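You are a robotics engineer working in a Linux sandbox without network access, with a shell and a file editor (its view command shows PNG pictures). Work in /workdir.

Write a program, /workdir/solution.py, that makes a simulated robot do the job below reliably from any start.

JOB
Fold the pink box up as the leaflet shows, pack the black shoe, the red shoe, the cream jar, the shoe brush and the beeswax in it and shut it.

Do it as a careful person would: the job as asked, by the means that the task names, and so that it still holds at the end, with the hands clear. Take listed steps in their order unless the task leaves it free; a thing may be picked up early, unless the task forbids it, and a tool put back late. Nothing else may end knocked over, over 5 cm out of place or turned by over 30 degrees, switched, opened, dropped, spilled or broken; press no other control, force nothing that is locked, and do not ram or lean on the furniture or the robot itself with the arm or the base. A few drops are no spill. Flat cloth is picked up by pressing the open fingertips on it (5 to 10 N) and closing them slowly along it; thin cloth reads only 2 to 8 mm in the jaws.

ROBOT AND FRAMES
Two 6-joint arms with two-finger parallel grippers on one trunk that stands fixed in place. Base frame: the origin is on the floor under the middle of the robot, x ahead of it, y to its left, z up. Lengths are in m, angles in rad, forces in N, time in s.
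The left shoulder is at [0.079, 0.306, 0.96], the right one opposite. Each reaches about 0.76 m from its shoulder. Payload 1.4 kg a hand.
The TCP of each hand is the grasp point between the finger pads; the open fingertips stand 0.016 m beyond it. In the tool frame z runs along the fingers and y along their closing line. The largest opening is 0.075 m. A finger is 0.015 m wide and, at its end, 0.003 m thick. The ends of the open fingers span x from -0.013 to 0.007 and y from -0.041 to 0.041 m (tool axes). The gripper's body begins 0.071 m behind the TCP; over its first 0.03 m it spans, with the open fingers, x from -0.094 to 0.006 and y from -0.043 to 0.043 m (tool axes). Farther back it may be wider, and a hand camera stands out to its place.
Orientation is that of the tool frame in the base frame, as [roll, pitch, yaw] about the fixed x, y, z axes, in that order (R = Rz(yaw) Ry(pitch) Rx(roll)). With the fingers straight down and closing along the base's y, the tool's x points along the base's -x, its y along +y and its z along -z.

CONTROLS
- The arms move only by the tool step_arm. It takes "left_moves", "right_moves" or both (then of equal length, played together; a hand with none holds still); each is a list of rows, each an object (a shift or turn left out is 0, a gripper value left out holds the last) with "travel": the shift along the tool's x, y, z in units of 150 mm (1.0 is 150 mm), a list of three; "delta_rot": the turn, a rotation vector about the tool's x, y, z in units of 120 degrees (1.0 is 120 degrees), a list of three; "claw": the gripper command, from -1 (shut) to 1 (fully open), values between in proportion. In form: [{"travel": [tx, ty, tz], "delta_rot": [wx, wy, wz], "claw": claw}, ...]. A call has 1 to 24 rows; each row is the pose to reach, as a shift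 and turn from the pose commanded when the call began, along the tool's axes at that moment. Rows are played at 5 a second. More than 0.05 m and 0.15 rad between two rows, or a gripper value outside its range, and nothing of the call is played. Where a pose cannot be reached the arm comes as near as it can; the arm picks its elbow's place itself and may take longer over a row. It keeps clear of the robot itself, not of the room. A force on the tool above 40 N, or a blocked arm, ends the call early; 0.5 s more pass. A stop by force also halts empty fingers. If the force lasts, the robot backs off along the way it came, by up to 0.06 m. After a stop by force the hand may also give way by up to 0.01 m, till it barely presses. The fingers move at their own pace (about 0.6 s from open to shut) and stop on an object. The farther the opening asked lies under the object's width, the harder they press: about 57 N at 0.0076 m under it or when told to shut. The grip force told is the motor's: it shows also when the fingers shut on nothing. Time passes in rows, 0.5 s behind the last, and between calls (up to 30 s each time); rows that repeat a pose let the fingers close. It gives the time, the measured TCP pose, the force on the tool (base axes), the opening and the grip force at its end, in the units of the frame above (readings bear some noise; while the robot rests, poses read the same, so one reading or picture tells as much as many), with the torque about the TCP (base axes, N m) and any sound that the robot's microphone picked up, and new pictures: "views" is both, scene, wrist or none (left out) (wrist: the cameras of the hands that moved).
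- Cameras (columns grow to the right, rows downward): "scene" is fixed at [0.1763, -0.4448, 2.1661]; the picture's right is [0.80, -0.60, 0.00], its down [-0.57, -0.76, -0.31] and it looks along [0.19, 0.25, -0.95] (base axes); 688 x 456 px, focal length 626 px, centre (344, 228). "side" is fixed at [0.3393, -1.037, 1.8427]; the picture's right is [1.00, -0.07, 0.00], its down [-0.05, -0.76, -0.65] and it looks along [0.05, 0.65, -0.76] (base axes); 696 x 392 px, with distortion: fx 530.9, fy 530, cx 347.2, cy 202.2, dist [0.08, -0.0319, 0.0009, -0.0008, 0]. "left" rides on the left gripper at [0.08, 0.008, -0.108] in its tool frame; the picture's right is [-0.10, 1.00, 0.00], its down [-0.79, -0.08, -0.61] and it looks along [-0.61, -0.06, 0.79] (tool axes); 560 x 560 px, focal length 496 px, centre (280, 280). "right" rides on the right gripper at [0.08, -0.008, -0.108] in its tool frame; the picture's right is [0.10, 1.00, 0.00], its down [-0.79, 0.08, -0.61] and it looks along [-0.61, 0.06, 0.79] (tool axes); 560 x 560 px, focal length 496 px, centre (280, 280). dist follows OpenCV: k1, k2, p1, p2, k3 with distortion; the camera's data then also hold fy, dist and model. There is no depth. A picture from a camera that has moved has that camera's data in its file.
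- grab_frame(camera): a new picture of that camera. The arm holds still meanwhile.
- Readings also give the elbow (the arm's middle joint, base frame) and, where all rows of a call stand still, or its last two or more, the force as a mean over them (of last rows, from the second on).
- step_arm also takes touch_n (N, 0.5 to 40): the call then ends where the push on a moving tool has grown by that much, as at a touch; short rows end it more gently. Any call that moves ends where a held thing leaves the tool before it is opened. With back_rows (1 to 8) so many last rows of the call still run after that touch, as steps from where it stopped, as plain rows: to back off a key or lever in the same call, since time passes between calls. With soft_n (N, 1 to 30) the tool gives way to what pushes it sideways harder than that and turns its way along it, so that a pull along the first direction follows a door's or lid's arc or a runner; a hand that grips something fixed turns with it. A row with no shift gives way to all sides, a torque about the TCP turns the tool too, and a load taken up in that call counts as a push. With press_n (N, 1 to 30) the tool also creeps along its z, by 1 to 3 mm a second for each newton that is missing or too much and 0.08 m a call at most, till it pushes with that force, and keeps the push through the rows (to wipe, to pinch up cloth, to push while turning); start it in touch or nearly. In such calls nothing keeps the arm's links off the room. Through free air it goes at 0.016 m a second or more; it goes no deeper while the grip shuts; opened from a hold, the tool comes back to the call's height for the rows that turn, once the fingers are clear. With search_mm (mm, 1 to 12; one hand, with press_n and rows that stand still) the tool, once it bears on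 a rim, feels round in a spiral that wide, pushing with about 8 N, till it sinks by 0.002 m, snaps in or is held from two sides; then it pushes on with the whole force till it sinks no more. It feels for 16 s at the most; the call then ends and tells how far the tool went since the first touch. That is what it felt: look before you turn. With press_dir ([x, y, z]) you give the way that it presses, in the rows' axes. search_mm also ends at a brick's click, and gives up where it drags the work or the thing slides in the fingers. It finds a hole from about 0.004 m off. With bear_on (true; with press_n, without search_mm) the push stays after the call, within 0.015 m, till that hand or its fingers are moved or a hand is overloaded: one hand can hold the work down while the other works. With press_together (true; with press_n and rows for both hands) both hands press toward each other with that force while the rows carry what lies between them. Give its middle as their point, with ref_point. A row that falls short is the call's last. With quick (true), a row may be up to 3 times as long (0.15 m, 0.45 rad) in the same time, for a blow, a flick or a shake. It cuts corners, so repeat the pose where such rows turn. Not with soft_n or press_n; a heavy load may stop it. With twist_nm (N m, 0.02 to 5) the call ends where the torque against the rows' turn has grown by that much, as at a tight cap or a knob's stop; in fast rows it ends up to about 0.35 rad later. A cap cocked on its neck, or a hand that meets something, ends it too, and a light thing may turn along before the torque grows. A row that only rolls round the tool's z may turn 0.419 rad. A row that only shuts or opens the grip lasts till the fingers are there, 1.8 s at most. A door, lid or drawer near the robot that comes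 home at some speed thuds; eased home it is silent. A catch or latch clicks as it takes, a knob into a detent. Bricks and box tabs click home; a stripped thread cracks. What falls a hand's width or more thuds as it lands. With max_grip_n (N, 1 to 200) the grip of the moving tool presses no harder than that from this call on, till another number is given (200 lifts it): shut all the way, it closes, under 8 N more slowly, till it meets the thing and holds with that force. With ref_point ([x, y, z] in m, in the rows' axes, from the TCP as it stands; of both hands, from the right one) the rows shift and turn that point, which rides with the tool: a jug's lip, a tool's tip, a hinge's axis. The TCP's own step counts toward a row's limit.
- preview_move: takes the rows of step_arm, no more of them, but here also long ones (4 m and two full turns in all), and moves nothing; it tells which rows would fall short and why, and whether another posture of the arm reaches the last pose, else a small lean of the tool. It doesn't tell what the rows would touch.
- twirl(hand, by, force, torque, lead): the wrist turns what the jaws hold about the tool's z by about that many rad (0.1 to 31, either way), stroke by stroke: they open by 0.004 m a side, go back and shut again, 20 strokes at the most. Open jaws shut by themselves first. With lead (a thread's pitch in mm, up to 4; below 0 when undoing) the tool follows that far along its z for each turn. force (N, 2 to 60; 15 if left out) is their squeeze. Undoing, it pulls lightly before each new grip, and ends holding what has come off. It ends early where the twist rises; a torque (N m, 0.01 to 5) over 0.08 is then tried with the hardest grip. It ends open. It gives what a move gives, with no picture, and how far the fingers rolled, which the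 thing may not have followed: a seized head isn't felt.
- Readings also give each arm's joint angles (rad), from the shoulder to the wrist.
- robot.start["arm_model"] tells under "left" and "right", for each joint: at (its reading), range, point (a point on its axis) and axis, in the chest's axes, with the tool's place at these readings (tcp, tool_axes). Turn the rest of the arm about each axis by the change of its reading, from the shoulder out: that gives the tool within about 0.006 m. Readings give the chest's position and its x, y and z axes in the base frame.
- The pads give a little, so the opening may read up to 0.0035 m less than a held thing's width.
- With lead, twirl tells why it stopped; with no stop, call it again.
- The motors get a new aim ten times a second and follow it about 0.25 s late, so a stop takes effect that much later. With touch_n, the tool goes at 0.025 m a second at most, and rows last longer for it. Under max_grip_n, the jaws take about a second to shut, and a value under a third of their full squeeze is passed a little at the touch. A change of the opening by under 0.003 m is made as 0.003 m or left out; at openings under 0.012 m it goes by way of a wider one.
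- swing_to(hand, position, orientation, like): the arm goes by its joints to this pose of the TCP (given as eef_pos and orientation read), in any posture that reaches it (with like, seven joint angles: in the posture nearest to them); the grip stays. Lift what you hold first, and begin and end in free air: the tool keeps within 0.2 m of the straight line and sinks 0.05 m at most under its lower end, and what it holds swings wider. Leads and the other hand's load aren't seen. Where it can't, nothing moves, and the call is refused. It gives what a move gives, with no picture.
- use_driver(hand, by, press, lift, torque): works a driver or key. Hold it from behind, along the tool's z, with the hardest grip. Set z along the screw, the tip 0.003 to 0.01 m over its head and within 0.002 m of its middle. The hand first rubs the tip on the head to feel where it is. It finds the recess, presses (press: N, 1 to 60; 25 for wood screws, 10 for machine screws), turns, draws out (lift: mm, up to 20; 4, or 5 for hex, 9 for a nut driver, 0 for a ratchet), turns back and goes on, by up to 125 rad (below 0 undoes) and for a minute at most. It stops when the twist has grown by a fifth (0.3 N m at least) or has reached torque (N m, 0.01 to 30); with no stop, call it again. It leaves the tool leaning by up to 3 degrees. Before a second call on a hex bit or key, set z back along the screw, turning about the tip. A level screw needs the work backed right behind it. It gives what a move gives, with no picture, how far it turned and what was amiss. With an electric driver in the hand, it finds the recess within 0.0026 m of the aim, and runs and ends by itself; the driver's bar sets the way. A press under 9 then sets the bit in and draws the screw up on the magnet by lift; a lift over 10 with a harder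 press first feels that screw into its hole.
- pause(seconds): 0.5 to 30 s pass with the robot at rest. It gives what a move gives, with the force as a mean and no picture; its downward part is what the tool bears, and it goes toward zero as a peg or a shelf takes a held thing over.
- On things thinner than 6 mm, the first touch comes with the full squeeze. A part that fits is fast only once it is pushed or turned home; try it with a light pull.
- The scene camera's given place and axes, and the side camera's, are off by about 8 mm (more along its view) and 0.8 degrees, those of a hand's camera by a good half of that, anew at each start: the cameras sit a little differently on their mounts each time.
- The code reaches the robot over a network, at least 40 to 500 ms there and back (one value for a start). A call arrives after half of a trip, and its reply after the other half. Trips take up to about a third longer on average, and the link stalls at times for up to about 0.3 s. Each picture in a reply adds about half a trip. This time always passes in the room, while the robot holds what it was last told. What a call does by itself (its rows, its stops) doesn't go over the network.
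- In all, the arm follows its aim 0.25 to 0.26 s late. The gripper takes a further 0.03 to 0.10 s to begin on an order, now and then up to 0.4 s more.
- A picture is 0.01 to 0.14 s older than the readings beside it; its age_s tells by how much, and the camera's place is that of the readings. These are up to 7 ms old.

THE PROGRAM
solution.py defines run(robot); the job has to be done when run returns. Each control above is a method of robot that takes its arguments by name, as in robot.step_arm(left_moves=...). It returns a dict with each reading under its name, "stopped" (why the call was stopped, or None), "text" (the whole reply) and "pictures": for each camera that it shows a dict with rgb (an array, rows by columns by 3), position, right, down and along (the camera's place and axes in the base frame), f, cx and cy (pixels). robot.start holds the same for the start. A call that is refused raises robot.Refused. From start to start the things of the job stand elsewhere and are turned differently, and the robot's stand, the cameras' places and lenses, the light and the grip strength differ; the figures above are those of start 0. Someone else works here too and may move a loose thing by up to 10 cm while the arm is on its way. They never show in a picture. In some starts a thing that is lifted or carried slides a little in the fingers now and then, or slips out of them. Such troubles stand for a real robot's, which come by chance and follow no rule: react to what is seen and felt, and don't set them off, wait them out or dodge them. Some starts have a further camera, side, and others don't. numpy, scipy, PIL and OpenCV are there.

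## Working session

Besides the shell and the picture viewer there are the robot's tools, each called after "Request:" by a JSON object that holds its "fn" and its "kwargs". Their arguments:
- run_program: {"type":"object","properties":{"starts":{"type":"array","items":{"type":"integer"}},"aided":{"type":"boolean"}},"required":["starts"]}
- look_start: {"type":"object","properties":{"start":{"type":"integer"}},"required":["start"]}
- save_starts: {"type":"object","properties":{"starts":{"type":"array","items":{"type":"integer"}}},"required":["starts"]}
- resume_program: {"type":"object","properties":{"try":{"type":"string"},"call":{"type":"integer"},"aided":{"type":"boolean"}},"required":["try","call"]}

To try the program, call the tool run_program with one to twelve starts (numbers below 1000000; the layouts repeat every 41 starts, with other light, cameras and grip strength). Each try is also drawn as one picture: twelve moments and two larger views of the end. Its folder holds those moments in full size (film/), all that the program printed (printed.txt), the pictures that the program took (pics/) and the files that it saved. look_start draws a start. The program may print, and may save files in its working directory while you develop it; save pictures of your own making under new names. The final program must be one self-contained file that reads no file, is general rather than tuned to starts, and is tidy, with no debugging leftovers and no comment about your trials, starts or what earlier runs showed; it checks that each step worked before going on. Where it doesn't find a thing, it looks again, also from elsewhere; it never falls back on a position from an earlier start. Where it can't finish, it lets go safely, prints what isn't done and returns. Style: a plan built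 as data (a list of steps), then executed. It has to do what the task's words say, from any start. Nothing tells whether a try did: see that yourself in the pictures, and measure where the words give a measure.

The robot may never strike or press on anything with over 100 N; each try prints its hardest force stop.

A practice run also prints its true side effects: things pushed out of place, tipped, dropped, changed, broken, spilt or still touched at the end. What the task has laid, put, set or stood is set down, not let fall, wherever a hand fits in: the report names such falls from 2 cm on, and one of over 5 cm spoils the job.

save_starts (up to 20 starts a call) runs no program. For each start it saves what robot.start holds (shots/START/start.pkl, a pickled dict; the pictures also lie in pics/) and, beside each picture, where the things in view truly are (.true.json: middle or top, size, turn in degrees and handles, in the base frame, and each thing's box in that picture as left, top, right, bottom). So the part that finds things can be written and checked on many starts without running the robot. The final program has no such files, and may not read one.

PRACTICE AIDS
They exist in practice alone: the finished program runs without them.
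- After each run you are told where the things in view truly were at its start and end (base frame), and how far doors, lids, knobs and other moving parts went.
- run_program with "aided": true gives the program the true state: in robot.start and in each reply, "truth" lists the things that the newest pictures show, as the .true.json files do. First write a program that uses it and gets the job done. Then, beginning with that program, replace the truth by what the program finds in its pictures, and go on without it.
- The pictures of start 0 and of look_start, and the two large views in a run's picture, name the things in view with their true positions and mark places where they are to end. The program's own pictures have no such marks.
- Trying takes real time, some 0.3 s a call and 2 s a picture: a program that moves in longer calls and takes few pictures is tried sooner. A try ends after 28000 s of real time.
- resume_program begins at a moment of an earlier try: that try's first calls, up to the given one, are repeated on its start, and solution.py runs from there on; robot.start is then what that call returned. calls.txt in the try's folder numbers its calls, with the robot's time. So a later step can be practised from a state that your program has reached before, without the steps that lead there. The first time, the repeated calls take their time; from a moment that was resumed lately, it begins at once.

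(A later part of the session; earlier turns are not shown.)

```bash
cd /workdir; cat src/g_fold.py
```

```text
# ---------------------------------------------------------------- folding

def crease_frame(world, name):
    return world.panels()[PANELS[name][0]] @ CREASE[name]


def raised(world, *ignored):
    """Points on the rims of the panels that stand off the table."""
    rims = [apply(pose, RIMS[name][0]) for name, pose in world.panels().items() if name not in ignored]
    points = np.concatenate(rims)
    return points[points[:, 2] > TABLE + 12]


def holds(cell, spots, rolls, force):
    box = cell.world.box()
    options = [(Hold(arm, box, spot, roll + flip, lean, force), abs(lean) / 15)
               for arm in cell.arms.values() for spot in spots for roll in rolls for flip in (0, 180)
               for lean in (-30, -15, 0, 15, 30)]
    return [(hold, [hold.at(65), hold.at(32), hold.at(0), hold.at(0, 1)], cost) for hold, cost in options]


def take_places(cell, way, hover, hold=None):
    """Bring the working hand over its place, look, and set the other hand down on the blank."""
    world, before = cell.world, cell.world.box()
    park(cell, OTHER[way.arm.hand])
    way.arm.swing(Pose(hover.tool, OPEN))
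    world.doubt_box(3, 1)
    world.see_box(cell.look(way.arm.hand))
    moved = world.box() @ inverse(before)
    way.frame = moved @ way.frame
    if hold:
        hold.frame = moved @ hold.frame
        hold.arm.swing(hold.at(65))
        hold.arm.move(hold.at(10))
        hold.arm.settle(1.5)
        hold.arm.move(hold.at(0), hold.at(0, 1), step=5)


def leave_places(cell, way, hold=None):
    if hold:
        hold.arm.move(hold.at(0), step=8)
        hold.arm.move(hold.at(65))
    park(cell, OTHER[way.arm.hand], way.arm.hand)


class SideStroke(Finger):
    """The outer finger's pad lifts a side wall by its edge."""

    WIDTH, YIELD, FIRM, LEAN, GAP = 41.1, 5.7, 11.0, 4.0, 74.0

    def beside(self, height, force=(0, 0), off=5.0):
        return self.at(self.WIDTH + off, height - CARD / 2, self.LEAN, self.GAP, force)

    def along_arc(self, angle, rest, overlap, most):
        """The pose with the wall at an angle, its edge so far up the pad, and the force that this takes."""
        need = self.YIELD * np.clip((angle - rest) / (18 + 0.4 * rest), 0, 1)
        inward = min(most, max(need, 2.0) / max(sin(angle), 0.01))
        lift = (need - inward * sin(angle)) / max(cos(angle), 0.3)
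        x, z = self.WIDTH * cos(angle) + CARD / 2 * sin(angle), self.WIDTH * sin(angle) - CARD / 2 * cos(angle)
        return self.at(x, z - overlap, self.LEAN, self.GAP, (-inward, lift))

    def outline(self):
        return [self.beside(60), self.along_arc(0, 0, 0, self.FIRM), self.along_arc(24, 0, 0, self.FIRM),
                self.along_arc(45, 5, 3, 8), self.along_arc(70, 5, 3, 8)]


def lift_side_options(cell, name):
    frame, outward = crease_frame(cell.world, name), np.sign(CREASE[name][0, 3])
    strokes = [SideStroke(arm, frame, sense, pitch) for arm in cell.arms.values() for sense in (1, -1)
               for pitch in (-30, -20, -10, 0, 10, 20)]
    return ([(stroke, stroke.outline(), abs(stroke.pitch) / 8) for stroke in strokes],
            holds(cell, [(-outward * x, 0) for x in (20, 45, 70)], (-35, -15, 0, 15, 35), (2 * outward, 0, -23)),
            raised(cell.world, name, name.replace("side", "front ear"), name.replace("side", "back ear")))


def touch_table(finger, above, down):
    """Set the fingertip on the table, and take the height read there for the table's."""
    finger.arm.move(above)
    finger.arm.settle()
    finger.arm.move(Pose(down.tool, down.gap, at=down.at), down, step=5)
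    if -1.5 < finger.miss()[2] < 5:
        finger.frame = shift(z=finger.miss()[2]) @ finger.frame


def meet_edge(stroke, force):
    """Push the pad against the flap's edge, and take the place where it stops for the edge's."""
    touch_table(stroke, stroke.beside(10), stroke.beside(0, (0, -2)))
    show("down", stroke)
    stroke.arm.move(stroke.beside(0, (-3, -3), 0), stroke.beside(0, (-force, -2), 0), step=6)
    show("push", stroke)
    stroke.frame = shift(*np.clip(stroke.miss()[:2], -10, 10)) @ stroke.frame
    stroke.arm.move(stroke.beside(0, (-force, -2), 0), step=6)
    show("anch", stroke)


def lift_side(cell, name):
    score, stroke, hold = arrange(*lift_side_options(cell, name))
    note(name, score, stroke, hold)
    arm = stroke.arm
    take_places(cell, stroke, stroke.beside(60), hold)
    frame = stroke.frame
    meet_edge(stroke, stroke.FIRM)
    for angle in range(10, 39, 4):
        arm.move(stroke.along_arc(angle, 0, 0, stroke.FIRM), step=3)
        show(angle, stroke)
        if stroke.place()[1] > stroke.WIDTH * sin(23) - CARD / 2 or stroke.push()[0] > -6:
            break
    if stroke.push()[0] > -6:
        arm.move(stroke.at(-20, 25, stroke.LEAN, stroke.GAP))
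    stroke.frame = frame
    arm.move(stroke.beside(12), step=12)
    meet_edge(stroke, 8)
    arm.move(*[stroke.along_arc(angle, 5, 3, 8) for angle in range(10, 71, 5)], step=3)
    show("up", stroke)
    stroke.frame = frame
    arm.move(stroke.beside(35), stroke.beside(60), step=10)
    show("rel", stroke)
    leave_places(cell, stroke, hold)
    cell.world.set_angle(name, 43, 10)


class Clamp(Finger):
    """The jaws take a raised flap from its free edge and turn it round its crease; the table holds the rest flat."""

    def __init__(self, arm, frame, sense, pitch, radius, along=0.0):
        super().__init__(arm, frame, sense, pitch, along)
        self.radius = radius

    def around(self, angle, inner=0.0, outer=0.0, back=0.0, press=0.0):
        """The tool in line with the flap at an angle, the pads so far to its inner and outer side."""
        radius = self.radius + back
        return self.at(radius * cos(angle) + outer * sin(angle), radius * sin(angle) - outer * cos(angle),
                       90 - angle, inner + outer, (0, -press))

    def carried(self, start, box, half=0.0, back=0.0):
        """The tool on an upright wall when the box has gone from its start to another place."""
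        pose = self.around(84, half, half, back)
        return Pose(box @ inverse(start) @ pose.tool, pose.gap)


def bend_side_options(cell, name):
    frame = crease_frame(cell.world, name)
    clamps = [Clamp(arm, frame, sense, pitch, 15) for arm in cell.arms.values() for sense in (1, -1)
              for pitch in (-40, -30, -20, -10, 0, 10, 20)]
    return ([(clamp, [clamp.around(75, 8, 32, 60), clamp.around(75, 8, 32), clamp.around(110), clamp.around(145, press=3)],
              abs(clamp.pitch) / 8) for clamp in clamps], None,
            raised(cell.world, name, name.replace("side", "front ear"), name.replace("side", "back ear")))


def bend_side(cell, name):
    score, clamp, _ = arrange(*bend_side_options(cell, name))
    note(name, score, clamp)
    arm = clamp.arm
    take_places(cell, clamp, clamp.around(75, 8, 32, 60))
    arm.move(clamp.around(75, 8, 32, 30))
    arm.settle(1.5)
    arm.move(clamp.around(75, 8, 32))
    show("astride", clamp)
    arm.move(*[clamp.around(75, 8, outer) for outer in (24, 16, 8)], *[clamp.around(75, half, half) for half in (4, 0, 0, 0)])
    show("clamped", clamp)
    arm.move(*[clamp.around(angle, press=3) for angle in np.linspace(80, 146, 12)], turn=7)
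    cell.call("pause", seconds=7)
    show("over", clamp)
    arm.move(*[clamp.around(angle) for angle in range(135, 84, -10)])
    arm.move(*[clamp.around(85, 12, 12)] * 3, clamp.around(85, 12, 12, 60))
    show("rel", clamp)
    leave_places(cell, clamp)
    cell.world.set_angle(name, 85, 3)


class Twist:
    """The jaws take a flap whose crease stands upright from above, and roll to fold it."""

    MOST = 153.0

    def __init__(self, arm, frame, sense, radius, height, ahead):
        self.arm, self.frame, self.radius, self.height, self.ahead = arm, frame, radius, height, ahead
        down = np.array([0, -np.sign(frame[2, 1]), 0])
        self.turn = pose_of(np.c_[(sense, 0, 0), np.cross(down, (sense, 0, 0)), down], (0, 0, 0))

    def at(self, angle, gap=0.0, lift=0.0):
        """The tool on the flap at an angle; it does not roll back farther than it starts ahead of the flap."""
        spot = apply(ry(-angle), (self.radius, 0, 0))
        turn = ry(-max(angle, self.ahead)) @ self.turn
        return Pose(self.frame @ shift(*spot) @ turn @ shift(z=-TIP - self.height - lift), gap)

    def astride(self, lift=0.0):
        return self.at(0, 20 + 0.55 * self.ahead, lift)

    def outline(self):
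        return [self.astride(45), self.astride(), *map(self.at, np.linspace(self.ahead, self.MOST, 5)), self.at(89, 20, 45)]


def ear_options(cell, name):
    world, outward = cell.world, np.sign(CREASE[name][0, 3])
    frame = crease_frame(world, name)
    twists = [Twist(arm, frame, sense, 33, 1, ahead) for arm in cell.arms.values() for sense in (1, -1) for ahead in (0, 30, 58)]
    return ([(twist, twist.outline(), twist.ahead / 20) for twist in twists],
            holds(cell, [(-outward * x, y) for x, y in ((65, 0), (80, 175), (0, 200), (70, -125))], (-45, 0, 45, 90), (0, 0, -8)),
            raised(world, name, PANELS[name][0]))


def fold_ear(cell, name):
    score, twist, hold = arrange(*ear_options(cell, name))
    note(name, score, twist, hold)
    arm, wide = twist.arm, twist.astride().gap
    take_places(cell, twist, twist.astride(45), hold)
    arm.move(twist.astride(45), twist.astride(45), twist.astride(25))
    arm.settle(1.5)
    arm.move(twist.astride(), *[twist.at(twist.ahead * share, wide * (1 - share)) for share in (0.25, 0.5, 0.75, 1, 1, 1)], step=10)
    show("clamped", twist)
    arm.move(*[twist.at(angle) for angle in np.linspace(twist.ahead, twist.MOST, 12)], turn=7)
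    cell.call("pause", seconds=5)
    show("over", twist)
    arm.move(*[twist.at(angle) for angle in range(139, 88, -10)], *[twist.at(89, 20)] * 2, twist.at(89, 20, 45), turn=7)
    show("rel", twist)
    leave_places(cell, twist, hold)
    cell.world.set_angle(name, 89, 5)


class Roll(Finger):
    """The inner fingertip lifts the front wall by the inner wall's edge, pushes it over and presses it down inside."""

    WIDTH, TORQUE, BACK, GAP, LEAN = 87.6, 270.0, 2.7, 55.0, -2.0
    TOP, TOP_WIDTH = 41.1, 6.6

    def tip(self, x, z, force=(0, 0), gap=GAP, lean=LEAN):
        return self.at(x, z, lean, gap, force, inner=True)

    def beside(self, height, force=(0, 0), off=5.0):
        return self.tip(self.WIDTH + self.BACK + off, height - CARD / 2, force)

    def rising(self, angle, overlap, rest=None, peak=45):
        """The three panels rise as one, their edge so far up the finger's back; rest is where they spring back to."""
        need = np.interp(angle, (0, 22, 40, 85), (0, 300, 310, 220)) / self.WIDTH
        inward = min(8.0, max(need, 2.0) / max(sin(angle), 0.01))
        if rest:
            need *= np.clip((angle - rest) / (peak - rest), 0, 1)
            inward = need / sin(angle)
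        lift = (need - inward * sin(angle)) / max(cos(angle), 0.3)
        x, z = self.WIDTH * cos(angle) + CARD / 2 * sin(angle), self.WIDTH * sin(angle) - CARD / 2 * cos(angle)
        return self.tip(x + self.BACK + 0.17 * overlap, z - overlap, (-inward, lift))

    def tipping(self, angle, overlap):
        """The front wall stands against the sides, and the inner wall tips over by an angle."""
        radius = self.WIDTH - self.TOP - overlap
        along, across = np.array([-sin(angle), cos(angle)]), np.array([-cos(angle), -sin(angle)])
        x, z = (self.BACK, self.TOP) + radius * along - CARD / 2 * across
        force = np.interp(angle, (0, 28, 90), (0, 255, 210)) / radius
        ease = np.interp(angle, (45, 80), (0, 1))
        return self.tip(x + 2 * ease, z, (1.3 * ease - force * cos(angle), -force * sin(angle)))

    def sinking(self, angle, overlap):
        """The inner wall goes down from level, while the outer pad backs the front wall."""
        radius = self.WIDTH - self.TOP - self.TOP_WIDTH - self.BACK - overlap
        x = -self.TOP_WIDTH - radius * cos(angle) - CARD / 2 * sin(angle)
        z = self.TOP - radius * sin(angle) + CARD / 2 * cos(angle)
        return self.tip(x, z, (0, -self.TORQUE / radius * cos(angle)), CARD / 2 - x, 0)

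    def outline(self):
        return [self.beside(60), self.rising(0, 0), self.rising(45, 3), self.tipping(28, 8), self.tipping(60, 8),
                self.sinking(20, 8), self.sinking(80, 8)]


def roll_options(cell):
    frame = crease_frame(cell.world, "front wall")
    rolls = [Roll(arm, frame, sense, pitch) for arm in cell.arms.values() for sense in (1, -1)
             for pitch in (-30, -20, -10, 0, 10, 20)]
    return ([(roll, roll.outline(), abs(roll.pitch) / 6) for roll in rolls],
            holds(cell, [(x, 45) for x in (-35, 0, 35)], (70, 90, 110), (0, -3, -22)),
            raised(cell.world, "front wall", "wall top", "inner wall", "left tab", "right tab", "left front ear", "right front ear"))
```

```bash
cd /workdir; cat dev.py mk.sh y4.py y5.py y6.py top.py mont.py dry.py dryrun.py
```

```text
import pickle, base64, sys
np.set_printoptions(precision=1, suppress=True, linewidth=200)
SHORT = {'pink box '+k: v for k, v in {'left side':'SL','right side':'SR','left front ear':'FL','right front ear':'FR','left back ear':'BL','right back ear':'BR','front wall':'FW','wall top':'WT','inner wall':'IW','back wall':'BW','lid':'LID','left lid wing':'WL','right lid wing':'WR','lid flap':'FLAP'}.items()}
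class DEV: truth = {}; seen = []; calls = 0; cell = None; resume = None; views = []
def _take(r):
    if r.get('truth'): DEV.seen = [t['name'] for t in r['truth']]
    for t in r.get('truth') or []: DEV.truth[t['name']] = t
_call = Cell.call
def _devcall(s, name, **a):
    DEV.calls += 1; DEV.cell = s
    try: r = _call(s, name, **a)
    except s.robot.Refused as e: print('  REFUSED', name, str(e)[:200]); raise
    _take(r)
    for l in r['text'].split('\n'):
        if name != 'preview_move' and not l.startswith(('left_', 'right_', 'time', 'chest', 'taken', 'stops so far', 'left joints allow', 'right joints allow')) and l.strip(): print('  !!', l[:200])
    return r
Cell.call = _devcall
_look = Cell.look
def _devlook(s, camera):
    v = _look(s, camera); w = s.world
    pickle.dump(dict(camera=camera, focal=v.focal, centre=v.centre, mount=v.mount, joints=getattr(v, 'joints', None), gap=getattr(v, 'gap', None), state=w.state, cov=w.covariance, truth=dict(DEV.truth), seen=DEV.seen, call=DEV.calls, rgb=v.raw), open('view_%03d.pkl' % DEV.calls, 'wb'))
    return v
Cell.look = _devlook
_vinit = View.__init__
def _devview(s, camera, picture, arm=None): _vinit(s, camera, picture, arm); s.raw = picture['rgb']
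View.__init__ = _devview
def now(name):
    k = 'pink box '+name.replace(' wing', ' lid wing'); return DEV.truth[k]['now'] if k in DEV.seen else np.nan
def hinges(): return ' '.join('%s%.0f' % (v, DEV.truth[k]['now']) for k, v in SHORT.items() if k in DEV.seen and abs(DEV.truth[k]['now']) > 0.5)
def truebox():
    b = DEV.truth.get('pink box'); return '%.0f %.0f z%.0f yaw%.0f t%s' % (*np.array(b['centre'])*1000, b['yaw'], b['tilt']) if b else ''
def checkpoint(cell, name):
    d = dict(world=cell.world.__dict__, arms={h: {k: (v.__dict__ if k == 'goal' else v) for k, v in a.__dict__.items() if k != 'cell'} for h, a in cell.arms.items()}, calls=DEV.calls, truth=DEV.truth, extra={k: v for k, v in cell.__dict__.items() if k not in ('robot', 'readings', 'world', 'arms')})
    pickle.dump(d, open('ck_%s.pkl' % name, 'wb')); print('CHECKPOINT', name, 'call', DEV.calls, 't%.0f' % cell.readings['time'])
def begin(robot):
    _take(robot.start); cell = Cell(robot); DEV.cell = cell
    if DEV.resume:
        d = pickle.loads(base64.b64decode(DEV.resume)); cell.world.__dict__.update(d['world']); DEV.calls = d['calls']; DEV.truth = {**d['truth'], **DEV.truth}; cell.__dict__.update(d['extra'])
        for h, a in d['arms'].items():
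            g = Pose(None); g.__dict__.update(a['goal']); cell.arms[h].__dict__.update(a, goal=g)
    return cell
_play = Cell.play
def _devplay(s, rows, **o):
    ok = _play(s, rows, **o)
    if not ok and getattr(DEV, 'strict', False): raise Stuck('stopped')
    return ok
Cell.play = _devplay
def note(name, score, way, hold=None):
    print('==', name, 'score %.0f' % score, way.arm.hand, {k: v for k, v in way.__dict__.items() if isinstance(v, (int, float))}, hold and (apply(inverse(DEV.cell.world.box()) @ hold.frame, (0,0,0))[:2], hold.turn[:3,2].round(2).tolist()))
def show(tag, f):
    if hasattr(f, 'place'): print(' ', tag, 'tip', f.place(), 'P', f.arm.push() @ f.frame[:3,:3], 'g%.0f' % f.arm.gap(), hinges())
    else: print(' ', tag, 'miss', (f.arm.tool()-f.arm.goal.tool)[:3,3], 'P', f.arm.push(), 'g%.0f' % f.arm.gap(), hinges())
def scene(cell):
    w = cell.world; w.doubt_box(5, 2); s = w.see_box(cell.look('scene'), None, (5, 4, 3, 2, 2)); print('scene %.2f' % s, w.state[:3], ' '.join('%s%.0f' % (v, w.angle(k[9:].replace('lid wing', 'wing'))) for k, v in SHORT.items() if abs(w.angle(k[9:].replace('lid wing', 'wing'))) > 1), '|', truebox(), hinges())
#!/bin/bash
# ./mk.sh X.py [checkpoint.pkl]
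cd /workdir; cat src/*.py dev.py $1 > solution.py
if [ -n "$2" ]; then echo "DEV.resume = '$(base64 -w0 $2)'" >> solution.py; python3 -c "import pickle;print('call',pickle.load(open('$2','rb'))['calls'])"; fi
python3 -m py_compile solution.py
def meet(roll, force):
    touch_table(roll, roll.beside(10), roll.beside(0, (0, -2)))
    roll.arm.move(roll.beside(0, (-3, -3), 0), roll.beside(0, (-force, -2), 0), step=6)
    roll.frame = shift(*np.clip(roll.miss()[:2], -10, 10)) @ roll.frame
    roll.arm.move(roll.beside(0, (-force, -2), 0), step=6)
def front(cell):
    score, roll, hold = arrange(*roll_options(cell)); note('roll', score, roll, hold); arm = roll.arm
    take_places(cell, roll, roll.beside(60), hold); frame = roll.frame
    meet(roll, 7)
    arm.move(*[roll.rising(a, 0) for a in (6, 12, 18, 20, 18, 12, 6)], roll.beside(4, (-2, 0), 0), roll.beside(4), step=4); show('rel', roll)
    roll.frame = frame
    meet(roll, 5); ov = 3
    arm.move(*[roll.rising(b, ov) for b in range(5, 46, 5)], step=5); show(45, roll)
    assert roll.push()[0] < -1.5
    arm.move(*[roll.rising(b, ov, 20) for b in range(40, 9, -10)], roll.beside(6), step=10); show('back', roll); ov = 9
    arm.move(*[roll.rising(b, ov, 18, 40) for b in range(12, 61, 4)], step=8); show(60, roll)
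    arm.move(*[roll.rising(b, ov, 18, 40) for b in range(65, 96, 5)], step=8); show(95, roll)
    for a in range(30, 91, 15): arm.move(*[roll.tipping(b, ov) for b in (a-10, a-5, a)], step=5); show(('tip', a), roll); assert np.linalg.norm(roll.push()) > 3
    cell.saved = (roll.frame, hold.frame); checkpoint(cell, 'tipped')
    sink(cell, roll, hold)
def sink(cell, roll, hold):
    arm = roll.arm
    for x, z, f in ((-30, 36, 8), (-30, 31, 10), (-28, 25, 10), (-26, 19, 9), (-23, 13, 7), (-23, 13, 10), (-23, 13, 13)):
        arm.move(roll.tip(x, z, (1.0, -f), 42, 0), step=4); show(('down', z), roll)
        if roll.place()[1] < 17: break
    for g in (26, 20, 14):
        arm.move(*[roll.tip(1.5 - g, 10, (0, 0), g, 0)] * 2, step=4); show(('gap', g), roll); print(arm.reading('grasp_force'))
    cell.saved = (roll.frame, hold.frame); checkpoint(cell, 'near')
    for n in (6, 12, 20, 6):
        arm.move(*[roll.tip(-8, 10, (0, -2), 0, 0)] * 8, step=4, max_grip_n=n); show(('pinch', n), roll); print(arm.reading('grasp_force'), arm.gap())
    for f in (8, 14):
        arm.move(*[roll.tip(-8, 5, (0, -f), 0, 0)] * 2, step=4); show(('push', f), roll); print(arm.reading('grasp_force'))
    arm.move(*[roll.tip(-20, 12, gap=35, lean=0)]*3, roll.tip(-20, 70, gap=35, lean=0), max_grip_n=200, views='wrist'); show('rel', roll)
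    cell.call('pause', seconds=5); show('rel', roll)
    leave_places(cell, roll, hold); cell.look('scene'); print(hinges()); checkpoint(cell, 'roll')
def run(robot):
    global hinges
    cell = begin(robot); DEV.strict = True; w = cell.world
    hinges = lambda: ' '.join('%s%.1f' % (v, DEV.truth[k]['now']) for k, v in SHORT.items() if k in DEV.seen and v in ('FW', 'WT', 'IW', 'FL', 'SL'))
    front(cell)
class LidStroke(Finger):
    LEAN, GAP = 4.0, 74.0
    def beside(self, height, force=(0, 0), off=5.0):
        return self.at(self.WIDTH + off, height - CARD / 2, self.LEAN, self.GAP, force)
    def along_arc(self, angle, rest, overlap, most):
        need = np.interp(angle, (rest, self.SPRING + rest, 90), (0, 260, 220)) / self.WIDTH
        inward = min(most, max(need, 2.0 if rest == 0 else 0) / max(sin(angle), 0.01))
        lift = (need - inward * sin(angle)) / max(cos(angle), 0.3)
        x, z = self.WIDTH * cos(angle) + CARD / 2 * sin(angle), self.WIDTH * sin(angle) - CARD / 2 * cos(angle)
        return self.at(x, z - overlap, self.LEAN + max(angle - 60, 0) * 0.5, self.GAP, (-inward, lift))
class Lid1(LidStroke):
    WIDTH, SPRING = 160.6, 15
    def outline(self): return [self.beside(60), self.along_arc(0, 0, 0, 7), self.along_arc(30, 0, 0, 7)]
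class Lid2(LidStroke):
    WIDTH, SPRING, GAP, LEAN = 201.5, 24, 0.0, 12.0
    def at(self, x, z, *a): return Finger.at(self, x + 2, z, *a)
    def outline(self): return [self.beside(60), self.along_arc(0, 0, 0, 7)] + [self.along_arc(a, 5, 9, 5) for a in (30, 60, 80, 105)]
def lid_options(cell, kind, name, spots, force):
    frame = crease_frame(cell.world, name)
    strokes = [kind(arm, frame, sense, pitch, al) for arm in cell.arms.values() for sense in (1, -1) for pitch in (-30, -15, 0, 15) for al in ((0,) if kind is Lid1 else (-80, 0, 80))]
    return ([(s, s.outline(), abs(s.pitch) / 8) for s in strokes], holds(cell, spots, (70, 90, 110), force), raised(cell.world, "lid", "lid flap", "left wing", "right wing"))
def run(robot):
    global hinges
    cell = begin(robot); DEV.strict = True; w = cell.world
    hinges = lambda: ' '.join('%s%.1f' % (v, DEV.truth[k]['now']) for k, v in SHORT.items() if k in DEV.seen and v in ('BW', 'LID', 'FLAP'))
    score, s, hold = arrange(*lid_options(cell, Lid1, 'lid', [(x, 93) for x in (-25, 0, 25)], (0, 2, -18))); note('lid', score, s, hold); arm = s.arm
    take_places(cell, s, s.beside(60), hold)
    meet_edge(s, 6)
    for a in (8, 16, 24, 28):
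        arm.move(s.along_arc(a - 2, 0, 0, 6), s.along_arc(a, 0, 0, 6), step=5); show(a, s)
    arm.move(*[s.along_arc(a, 9, 0, 6) for a in range(26, 3, -2)], s.beside(10), s.beside(60), step=8); show('back', s)
    leave_places(cell, s, hold); w.set_angle('lid', 9, 4)
    score, s, hold = arrange(*lid_options(cell, Lid2, 'back wall', [(x, y) for x in (-50, 0, 50) for y in (-40, -20)], (0, 1, -10))); note('lid', score, s, hold); arm = s.arm
    take_places(cell, s, s.beside(60), hold)
    meet_edge(s, 4); arm.move(*[s.along_arc(a, 0, 9, 5) for a in range(3, 31, 3)], step=8); show(30, s); assert s.push()[0] < -1
    for b in (45, 60, 75, 90, 105): arm.move(*[s.along_arc(a, 7, 9, 5) for a in range(b - 12, b + 1, 3)], step=12); show(b, s)
    cell.call('pause', seconds=5)
    arm.move(*[s.along_arc(a, 58, 9, 5) for a in range(95, 44, -5)], step=20); show('back', s)
    arm.move(Pose(shift(z=50) @ arm.goal.tool))
    leave_places(cell, s, hold); w.set_angle('back wall', 52, 6); w.set_angle('lid', 9, 4); scene(cell); checkpoint(cell, 'lid')
class Grip:
    def __init__(self, arm, frame, sense, pitch, ahead, radius, along, width, most):
        self.arm, self.frame, self.sense, self.pitch, self.ahead, self.radius, self.along, self.width, self.most = arm, frame, sense, pitch, ahead, radius, along, width, most
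        self.turn = rz(pitch) @ pose_of(np.c_[(0, sense, 0), (0, 0, -sense), (-1, 0, 0)], (0, 0, 0))
    def at(self, angle, play=0.0, back=0.0, press=0.0):
        """inner tip on the flap at an angle"""
        lead = max(self.ahead - angle, 0)
        span = (self.width - self.radius) * sin(lead) + CARD * cos(lead)
        gap = span + 2 * play if play or lead else 0.0
        tool = self.frame @ ry(-angle) @ shift(self.radius, self.along, CARD / 2) @ ry(-lead) @ shift(z=-span / 2) @ self.turn @ shift(z=-TIP - back)
        return Pose(tool, gap, self.frame[:3, :3] @ (0, 0, -press))
    def outline(self):
        return [self.at(0, 10, 50), self.at(0, 10), *[self.at(a) for a in np.linspace(self.ahead, self.most, 5)], self.at(0.6 * self.most, 10, 50)]
def grip_options(cell, name, most):
    w = cell.world; frame = crease_frame(w, name)
    pitches = (-75, -65, -55, 55, 65, 75) if "wing" in name else (-30, -15, 0, 15, 30)
    grips = [Grip(arm, frame, sense, pitch, ahead, 16 + 7 * abs(sin(pitch)), 8 * sin(pitch), 33, most) for arm in cell.arms.values() for sense in (1, -1) for pitch in pitches for ahead in (15, 35, 55)]
    lid = apply(w.panels()['lid'], [(x, y, 1.5) for x in np.arange(-115, 116, 6) for y in np.arange(110, 237, 6)])
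    return ([(g, g.outline(), g.ahead / 20 + abs(g.pitch) / 30) for g in grips], holds(cell, [(x, -25) for x in (-60, 0, 60)], (0, 45, 90, 135), (0, 0, -10)), np.r_[raised(w, name), lid])
def fold(cell, name, most):
    score, g, hold = arrange(*grip_options(cell, name, most)); note(name, score, g, hold); arm = g.arm
    take_places(cell, g, g.at(0, 10, 50), hold)
    arm.move(g.at(0, 10, 50), g.at(0, 10, 50), g.at(0, 10, 30)); arm.settle(1.5)
    arm.move(g.at(0, 10)); show('astride', g)
    arm.move(g.at(0, 4), *[g.at(a, 0.01) for a in np.linspace(0, g.ahead, 5)], *[g.at(g.ahead)] * 3, step=10); show('clamped', g)
    for b in (0.33, 0.66, 1):
        arm.move(*[g.at(g.ahead + (most - g.ahead) * a) for a in np.linspace(b - 0.25, b, 4)], turn=7); show(b, g)
    cell.call("pause", seconds=5)
    rest = 0.635 * (most - 11)
    arm.move(*[g.at(a) for a in np.linspace(most, rest, 6)], *[g.at(rest, 10)] * 2, g.at(rest, 10, 50), turn=7); show('rel', g)
    leave_places(cell, g, hold); cell.world.set_angle(name, rest, 5); scene(cell)
def run(robot):
    global hinges
    cell = begin(robot); DEV.strict = True; w = cell.world
    hinges = lambda: ' '.join('%s%.0f' % (v, DEV.truth[k]['now']) for k, v in SHORT.items() if k in DEV.seen and v in ('BW', 'LID', 'FLAP', 'WL', 'WR'))
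    w.set_angle('back wall', 18.6, 1); w.set_angle('lid', 12.3, 1)
    for n in ('left wing', 'right wing'): fold(cell, n, 152)
    checkpoint(cell, 'wings')
    fold(cell, 'lid flap', 115)
    checkpoint(cell, 'flap')
from t0 import *
import sys
ns=list(map(int,sys.argv[1:])); T=[]
for n in ns:
    s=pickle.load(open(f'shots/{n}/start.pkl','rb')); pic=s['pictures']['scene']; p,R=cam(pic)
    gx,gy=np.meshgrid(np.arange(0.95,0.0,-0.004),np.arange(0.6,-0.8,-0.004),indexing='ij'); X=np.c_[gx.ravel(),gy.ravel(),np.full(gx.size,.74)]
    u=proj(pic,p,R,X).astype(np.float32).reshape(*gx.shape,2); I=cv2.remap(pic['rgb'],u[...,0],u[...,1],cv2.INTER_LINEAR)
    for y in (.3,-.3): cv2.circle(I,(int((.6-y)/.004),int((.95-.06)/.004)),int(.53/.004),(0,255,0),1)
    for x in (.2,.4,.6): cv2.line(I,(0,int((.95-x)/.004)),(10,int((.95-x)/.004)),(255,255,0),1)
    cv2.putText(I,str(n),(5,18),0,.6,(255,255,0),2); T.append(I)
while len(T)%5: T.append(T[0]*0)
cv2.imwrite('v/a.png',np.vstack([np.hstack(T[i:i+5]) for i in range(0,len(T),5)])[...,::-1])
import sys,cv2,glob,numpy as np,os
os.path.exists("/workdir/v/a.png") and os.remove("/workdir/v/a.png")
# mont.py run cols size pattern...
run=sorted(glob.glob(f'/workdir/runs/*{sys.argv[1]}*'))[-1] if sys.argv[1]!='last' else sorted(glob.glob('/workdir/runs/*'))[-1]
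cols=int(sys.argv[2]); w=int(sys.argv[3]); fs=[]
for p in sys.argv[4:]:
    sl=slice(None)
    if '@' in p: p,x=p.split('@'); sl=eval('np.s_['+x+']')
    g=sorted(glob.glob(run+'/'+p))[sl]; fs+=g if isinstance(g,list) else [g]
I=[]
for f in fs:
    i=cv2.imread(f)
    if f.endswith(('left.png','right.png')): i=i[::-1,::-1]
    i=cv2.resize(i,(w,int(i.shape[0]*w/i.shape[1])),interpolation=cv2.INTER_AREA if w<i.shape[1] else cv2.INTER_CUBIC).copy()
    cv2.putText(i,os.path.basename(f)[:-4],(3,14),0,0.5,(0,255,255),1); I.append(i)
rows=[]
for k in range(0,len(I),cols):
    r=I[k:k+cols]; h=max(i.shape[0] for i in r)
    r=np.hstack([np.pad(i,((0,h-i.shape[0]),(0,0),(0,0))) for i in r]); rows.append(np.pad(r,((0,0),(0,cols*w-r.shape[1]),(0,0))))
cv2.imwrite('/workdir/v/a.png',np.vstack(rows)); print(run,len(I))
import pickle,sys,time
exec(''.join(open('src/'+f).read() for f in sorted(__import__('os').listdir('src')) if f.endswith('.py')))
np.set_printoptions(precision=1,suppress=True,linewidth=200)
class R: start=pickle.load(open('shots/18/start.pkl','rb'))
cell=Cell(R()); w=cell.world
def load(p):
    d=pickle.load(open(p,'rb')); w.__dict__.update(d['world']); cell.__dict__.update(d['extra']); return d
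# runs solution.py against an ideal robot without pictures, to catch crashes and infeasible steps
import pickle, sys, time
src = open('/workdir/solution.py').read(); exec(compile(src, 'solution.py', 'exec'))
class R:
    start = pickle.load(open('/workdir/shots/18/start.pkl', 'rb'))
    class Refused(Exception): pass
_rp = Arm.read_pose
Arm.read_pose = lambda s: forward(s.hand, s.plan(s.goal)[0]) if hasattr(s, 'goal') else _rp(s)
Arm.gap = lambda s: max(s.goal.gap, 2) if hasattr(s, 'goal') else 75
Arm.push = lambda s: s.goal.force
Arm.resume = lambda s: None
def fake(s, name, **a):
    DEV.calls += 1
    for k in ('left_moves', 'right_moves'):
        last = np.eye(4)
        for m in a.get(k, []):
            p = nudge(np.r_[np.array(m['travel'])*150, np.array(m['delta_rot'])*120]); d = inverse(last) @ p; last = p
            assert np.linalg.norm(d[:3,3]) < 50 and np.linalg.norm(turn_of(d)) < 8.59, ('row too long', d[:3,3], turn_of(d))
    return dict(stopped=None, text='')
Cell.call = fake; Cell.look = lambda s, c: None
World.see_box = lambda *a, **k: 1.0; World.search_box = lambda s, *a, **k: s.state
show = scene = checkpoint = lambda *a: None; now = lambda n: 88.0; hinges = lambda: ''
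t = time.time(); run(R()); print('dry ok', DEV.calls, 'calls %.0f s' % (time.time()-t))
```

```bash
cd /workdir; python3 top.py 0 1 2 3 4 5 6 7 8 9 10 11 12 13 14 15 16 17 18 19; cp v/a.png v/t1.png; python3 top.py 20 21 22 23 24 25 26 27 28 29 30 31 32 33 34 35 36 37 38 39 40; cp v/a.png v/t2.png; nproc; cat t0.py | head -30
```

```text
2
from lib0 import *
import pickle
from scipy.optimize import least_squares
from scipy.ndimage import map_coordinates
def pink(rgb):
    a=cv2.GaussianBlur(rgb.astype(np.float32),(0,0),0.7); return (a[...,0]-a[...,1])/(a[...,0]+a[...,1]+10), a.sum(2)/3
def cam(pic): return np.array(pic['position']),np.c_[pic['right'],pic['down'],pic['along']]
def proj(pic,p,R,X):
    c=(X-p)@R; return c[:,:2]/c[:,2:]*pic['f']+[pic['cx'],pic['cy']]
HALF=[(0,-158.8),(118,-158.8),(119,-118),(162,-118),(162.5,-67),(162.5,63),(162,110),(120,110),(147,135),(147,225),(117,237),(112,269),(0,269)]
def outline(H): H=np.array(H,float); return np.r_[H,(H*[-1,1])[::-1]]
def samples(P,step=3):
    X=[];N=[]
    for a,b in zip(P,np.roll(P,-1,0)):
        L=np.linalg.norm(b-a)
        if L<6: continue
        for t in np.arange(2.5,L-2,step): X.append(a+(b-a)*t/L); N.append(np.array([b[1]-a[1],a[0]-b[0]])/L)
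    return np.array(X),np.array(N)
def fit(pic,o,B,P,ranges=(40,25,14,8,5,4),sig=(0.01,0.06)):
    pk,br=pink(pic['rgb']); p0,R0=cam(pic); p0=B.T@(p0-o); R0=B.T@R0; R0=Rot.from_matrix(R0).as_matrix()
    X,N=samples(P); X=np.c_[X,np.full(len(X),3)]/1000; N=np.c_[N,0*N[:,0]]; x=np.zeros(6)
    X[:,2]=np.where(((p0-X)*N).sum(1)>0,0,0.003)
    pose=lambda x:(p0+x[:3],Rot.from_rotvec(x[3:]).as_matrix()@R0)
    for rg in ranges:
        u=proj(pic,*pose(x),X); t=proj(pic,*pose(x),X+np.cross([0,0,1],N)*1e-4)-u; n=np.c_[t[:,1],-t[:,0]]; n/=np.linalg.norm(n,axis=1)[:,None]
        n*=np.sign(((proj(pic,*pose(x),X+N*1e-4)-u)*n).sum(1))[:,None]
        s=np.arange(-rg-3,rg+3.1,0.5); g=u[:,None]+n[:,None]*s[None,:,None]
        v=map_coordinates(pk,[g[...,1],g[...,0]],order=1,cval=np.nan); w=map_coordinates(br,[g[...,1],g[...,0]],order=1)
        d=v[:,:-4]-v[:,4:]; d=d[:,2:-2]; d[(w[:,8:]<95)|(w[:,:-8]<95)|np.isnan(d)]=0; ss=s[4:-4]
        k=d.argmax(1); i=np.arange(len(k)); ok=(d[i,k]>0.05)&(k>0)&(k<len(ss)-1); k=np.clip(k,1,len(ss)-2)
```

View /workdir/v/t1.png

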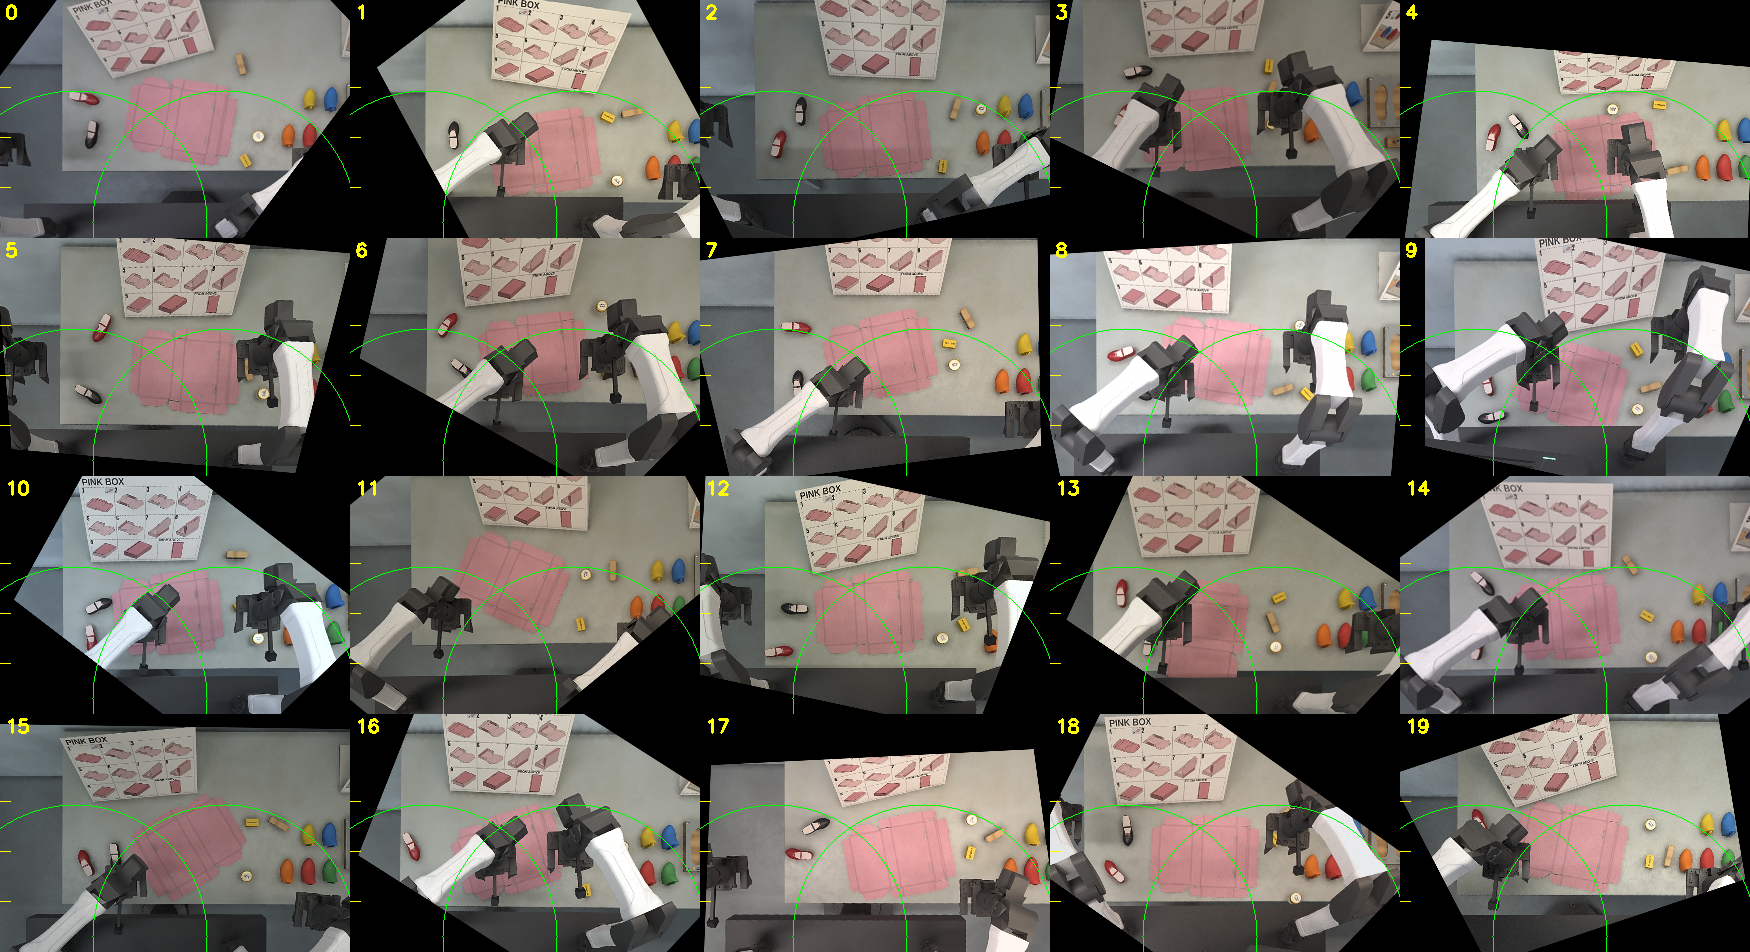

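View /workdir/v/t2.png

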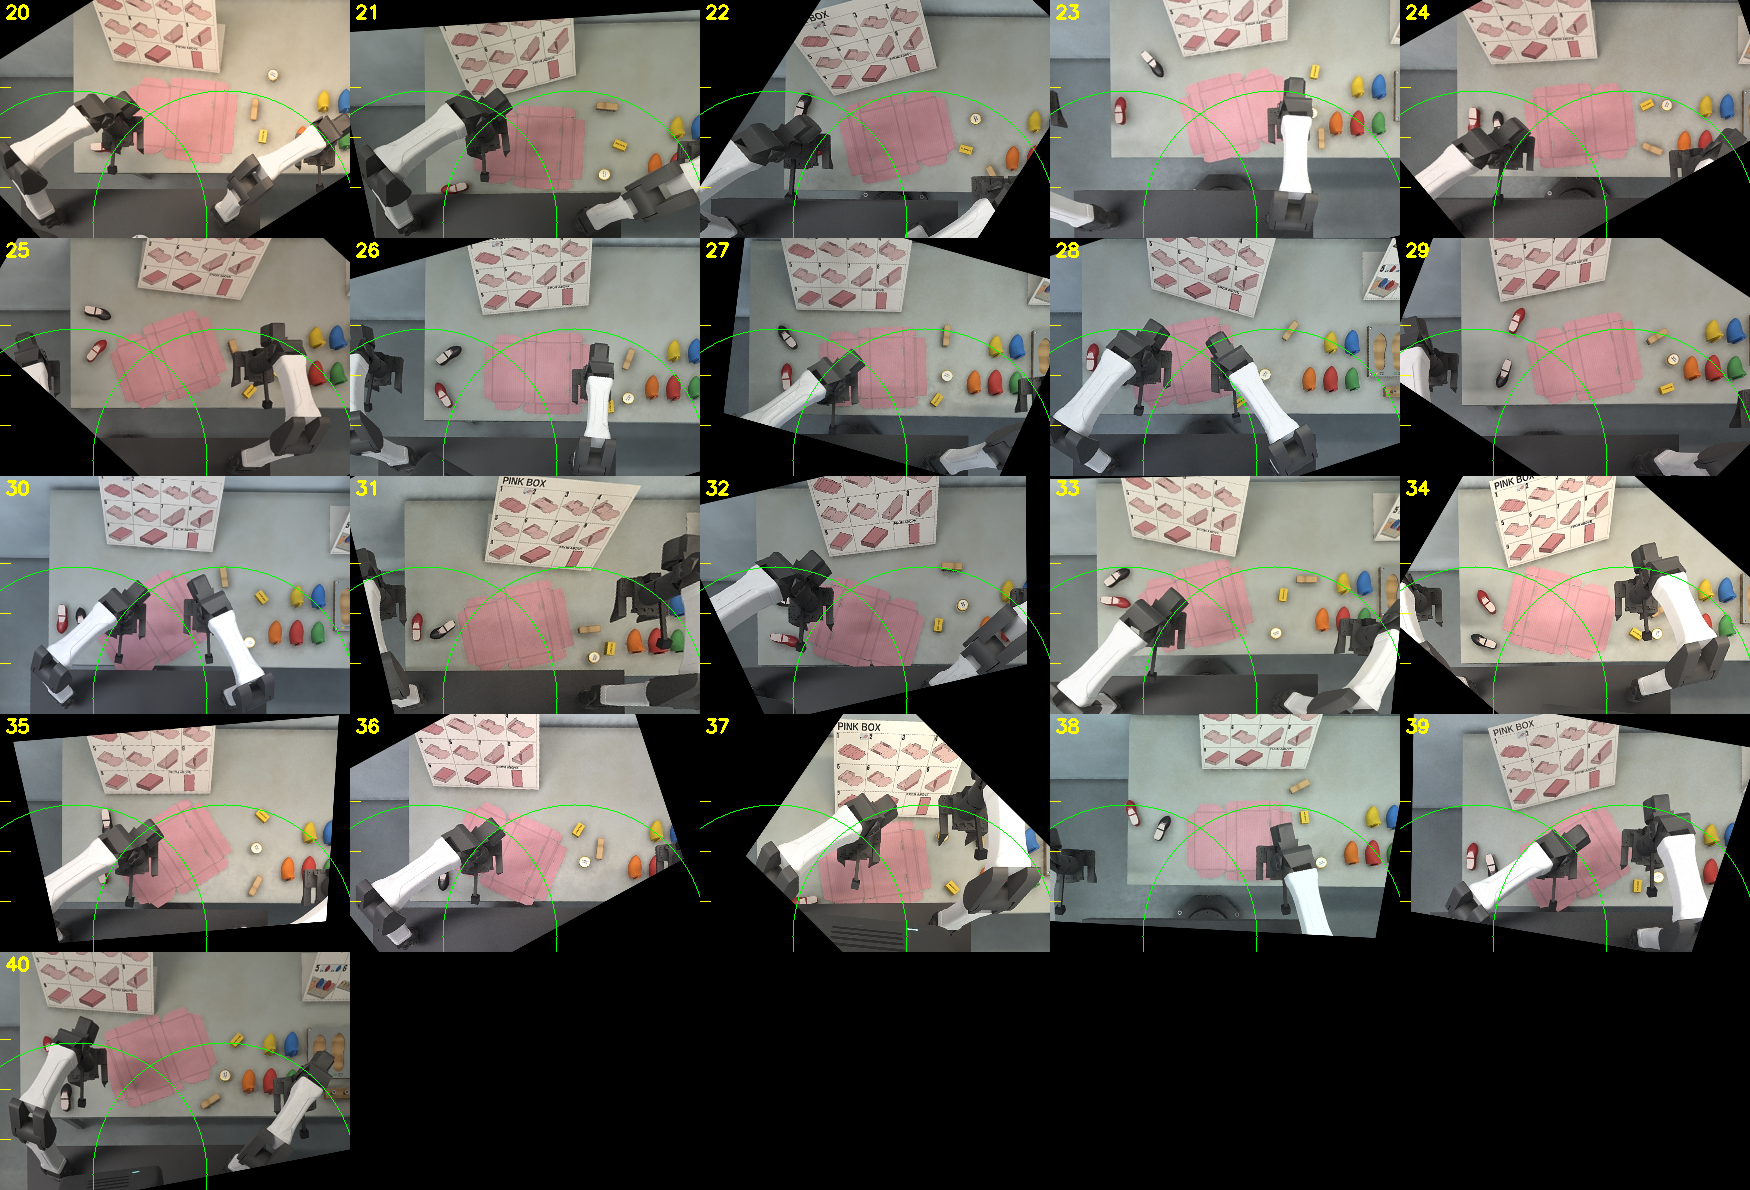

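```bash
cd /workdir; for r in runs/05[4-9]* runs/072* runs/08*; do echo $r $(stat -c '%w %y' $r | cut -c12-19,47-55) $(tail -1 $r/calls.txt | cut -c1-60); done; ls runs | wc -l; ls -la --time-style=full-iso runs | head -30 | cut -c40-
```

```text
runs/054_start7 06:24:33 06:35:47 2782 799.3 s step_arm
runs/055_start7 06:36:10 06:47:34 3298 936.8 s preview_move
runs/056_start18 07:04:37 07:10:28 149 305.5 s grab_frame
runs/057_start18 07:18:11 07:22:18 161 312.4 s grab_frame
runs/058_start18 07:23:44 07:26:01 123 191.3 s step_arm
runs/059_start18 07:33:14 07:35:33 140 273.1 s grab_frame
runs/072_start18 09:04:11 09:13:57 283 576.4 s step_arm
runs/080_start18 09:51:01 09:55:02 306 633.6 s grab_frame
runs/081_start18 09:55:46 09:59:54 302 622.6 s step_arm
runs/082_start18 10:02:00 10:04:59 339 700.0 s grab_frame
runs/083_start18 10:07:01 10:08:46 354 730.0 s grab_frame
runs/084_start18 10:09:34 10:11:00 311 637.7 s step_arm
runs/085_start18 10:11:28 10:14:13 344 723.3 s step_arm
runs/086_start18 10:14:39 10:17:45 360 754.6 s grab_frame
86

24 10:14:39.011451985 +0000 .
24 10:19:39.699466359 +0000 ..
24 03:55:44.034365110 +0000 002_start1
24 04:04:33.174390406 +0000 005_start0
24 04:05:49.562394058 +0000 006_start0
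24 04:07:55.174400063 +0000 007_start18
24 04:09:43.814405257 +0000 008_start18
24 04:10:49.566408400 +0000 009_start18
24 04:11:37.946410713 +0000 010_start18
24 04:12:33.314413360 +0000 011_start33
24 04:13:52.786417159 +0000 012_start33
24 04:16:06.414423548 +0000 013_start33
24 04:17:24.746427292 +0000 014_start33
24 04:18:24.082430129 +0000 015_start33
24 04:19:17.290432673 +0000 016_start33
24 04:21:17.334438411 +0000 017_start33
24 04:22:46.586442678 +0000 018_start33
24 04:24:55.966448863 +0000 019_start33
24 04:26:15.014452642 +0000 020_start33
24 04:27:29.610456209 +0000 021_start33
24 04:30:27.590464717 +0000 022_start21
24 04:31:35.974467986 +0000 023_start21
24 04:32:53.386471687 +0000 024_start21
24 04:37:16.782484279 +0000 025_start21
24 04:40:07.350492433 +0000 026_start21
24 04:44:28.566504921 +0000 027_start21
24 04:45:54.990509053 +0000 028_start21
24 04:47:22.910513256 +0000 029_start18
24 04:48:10.410515527 +0000 030_start18
```

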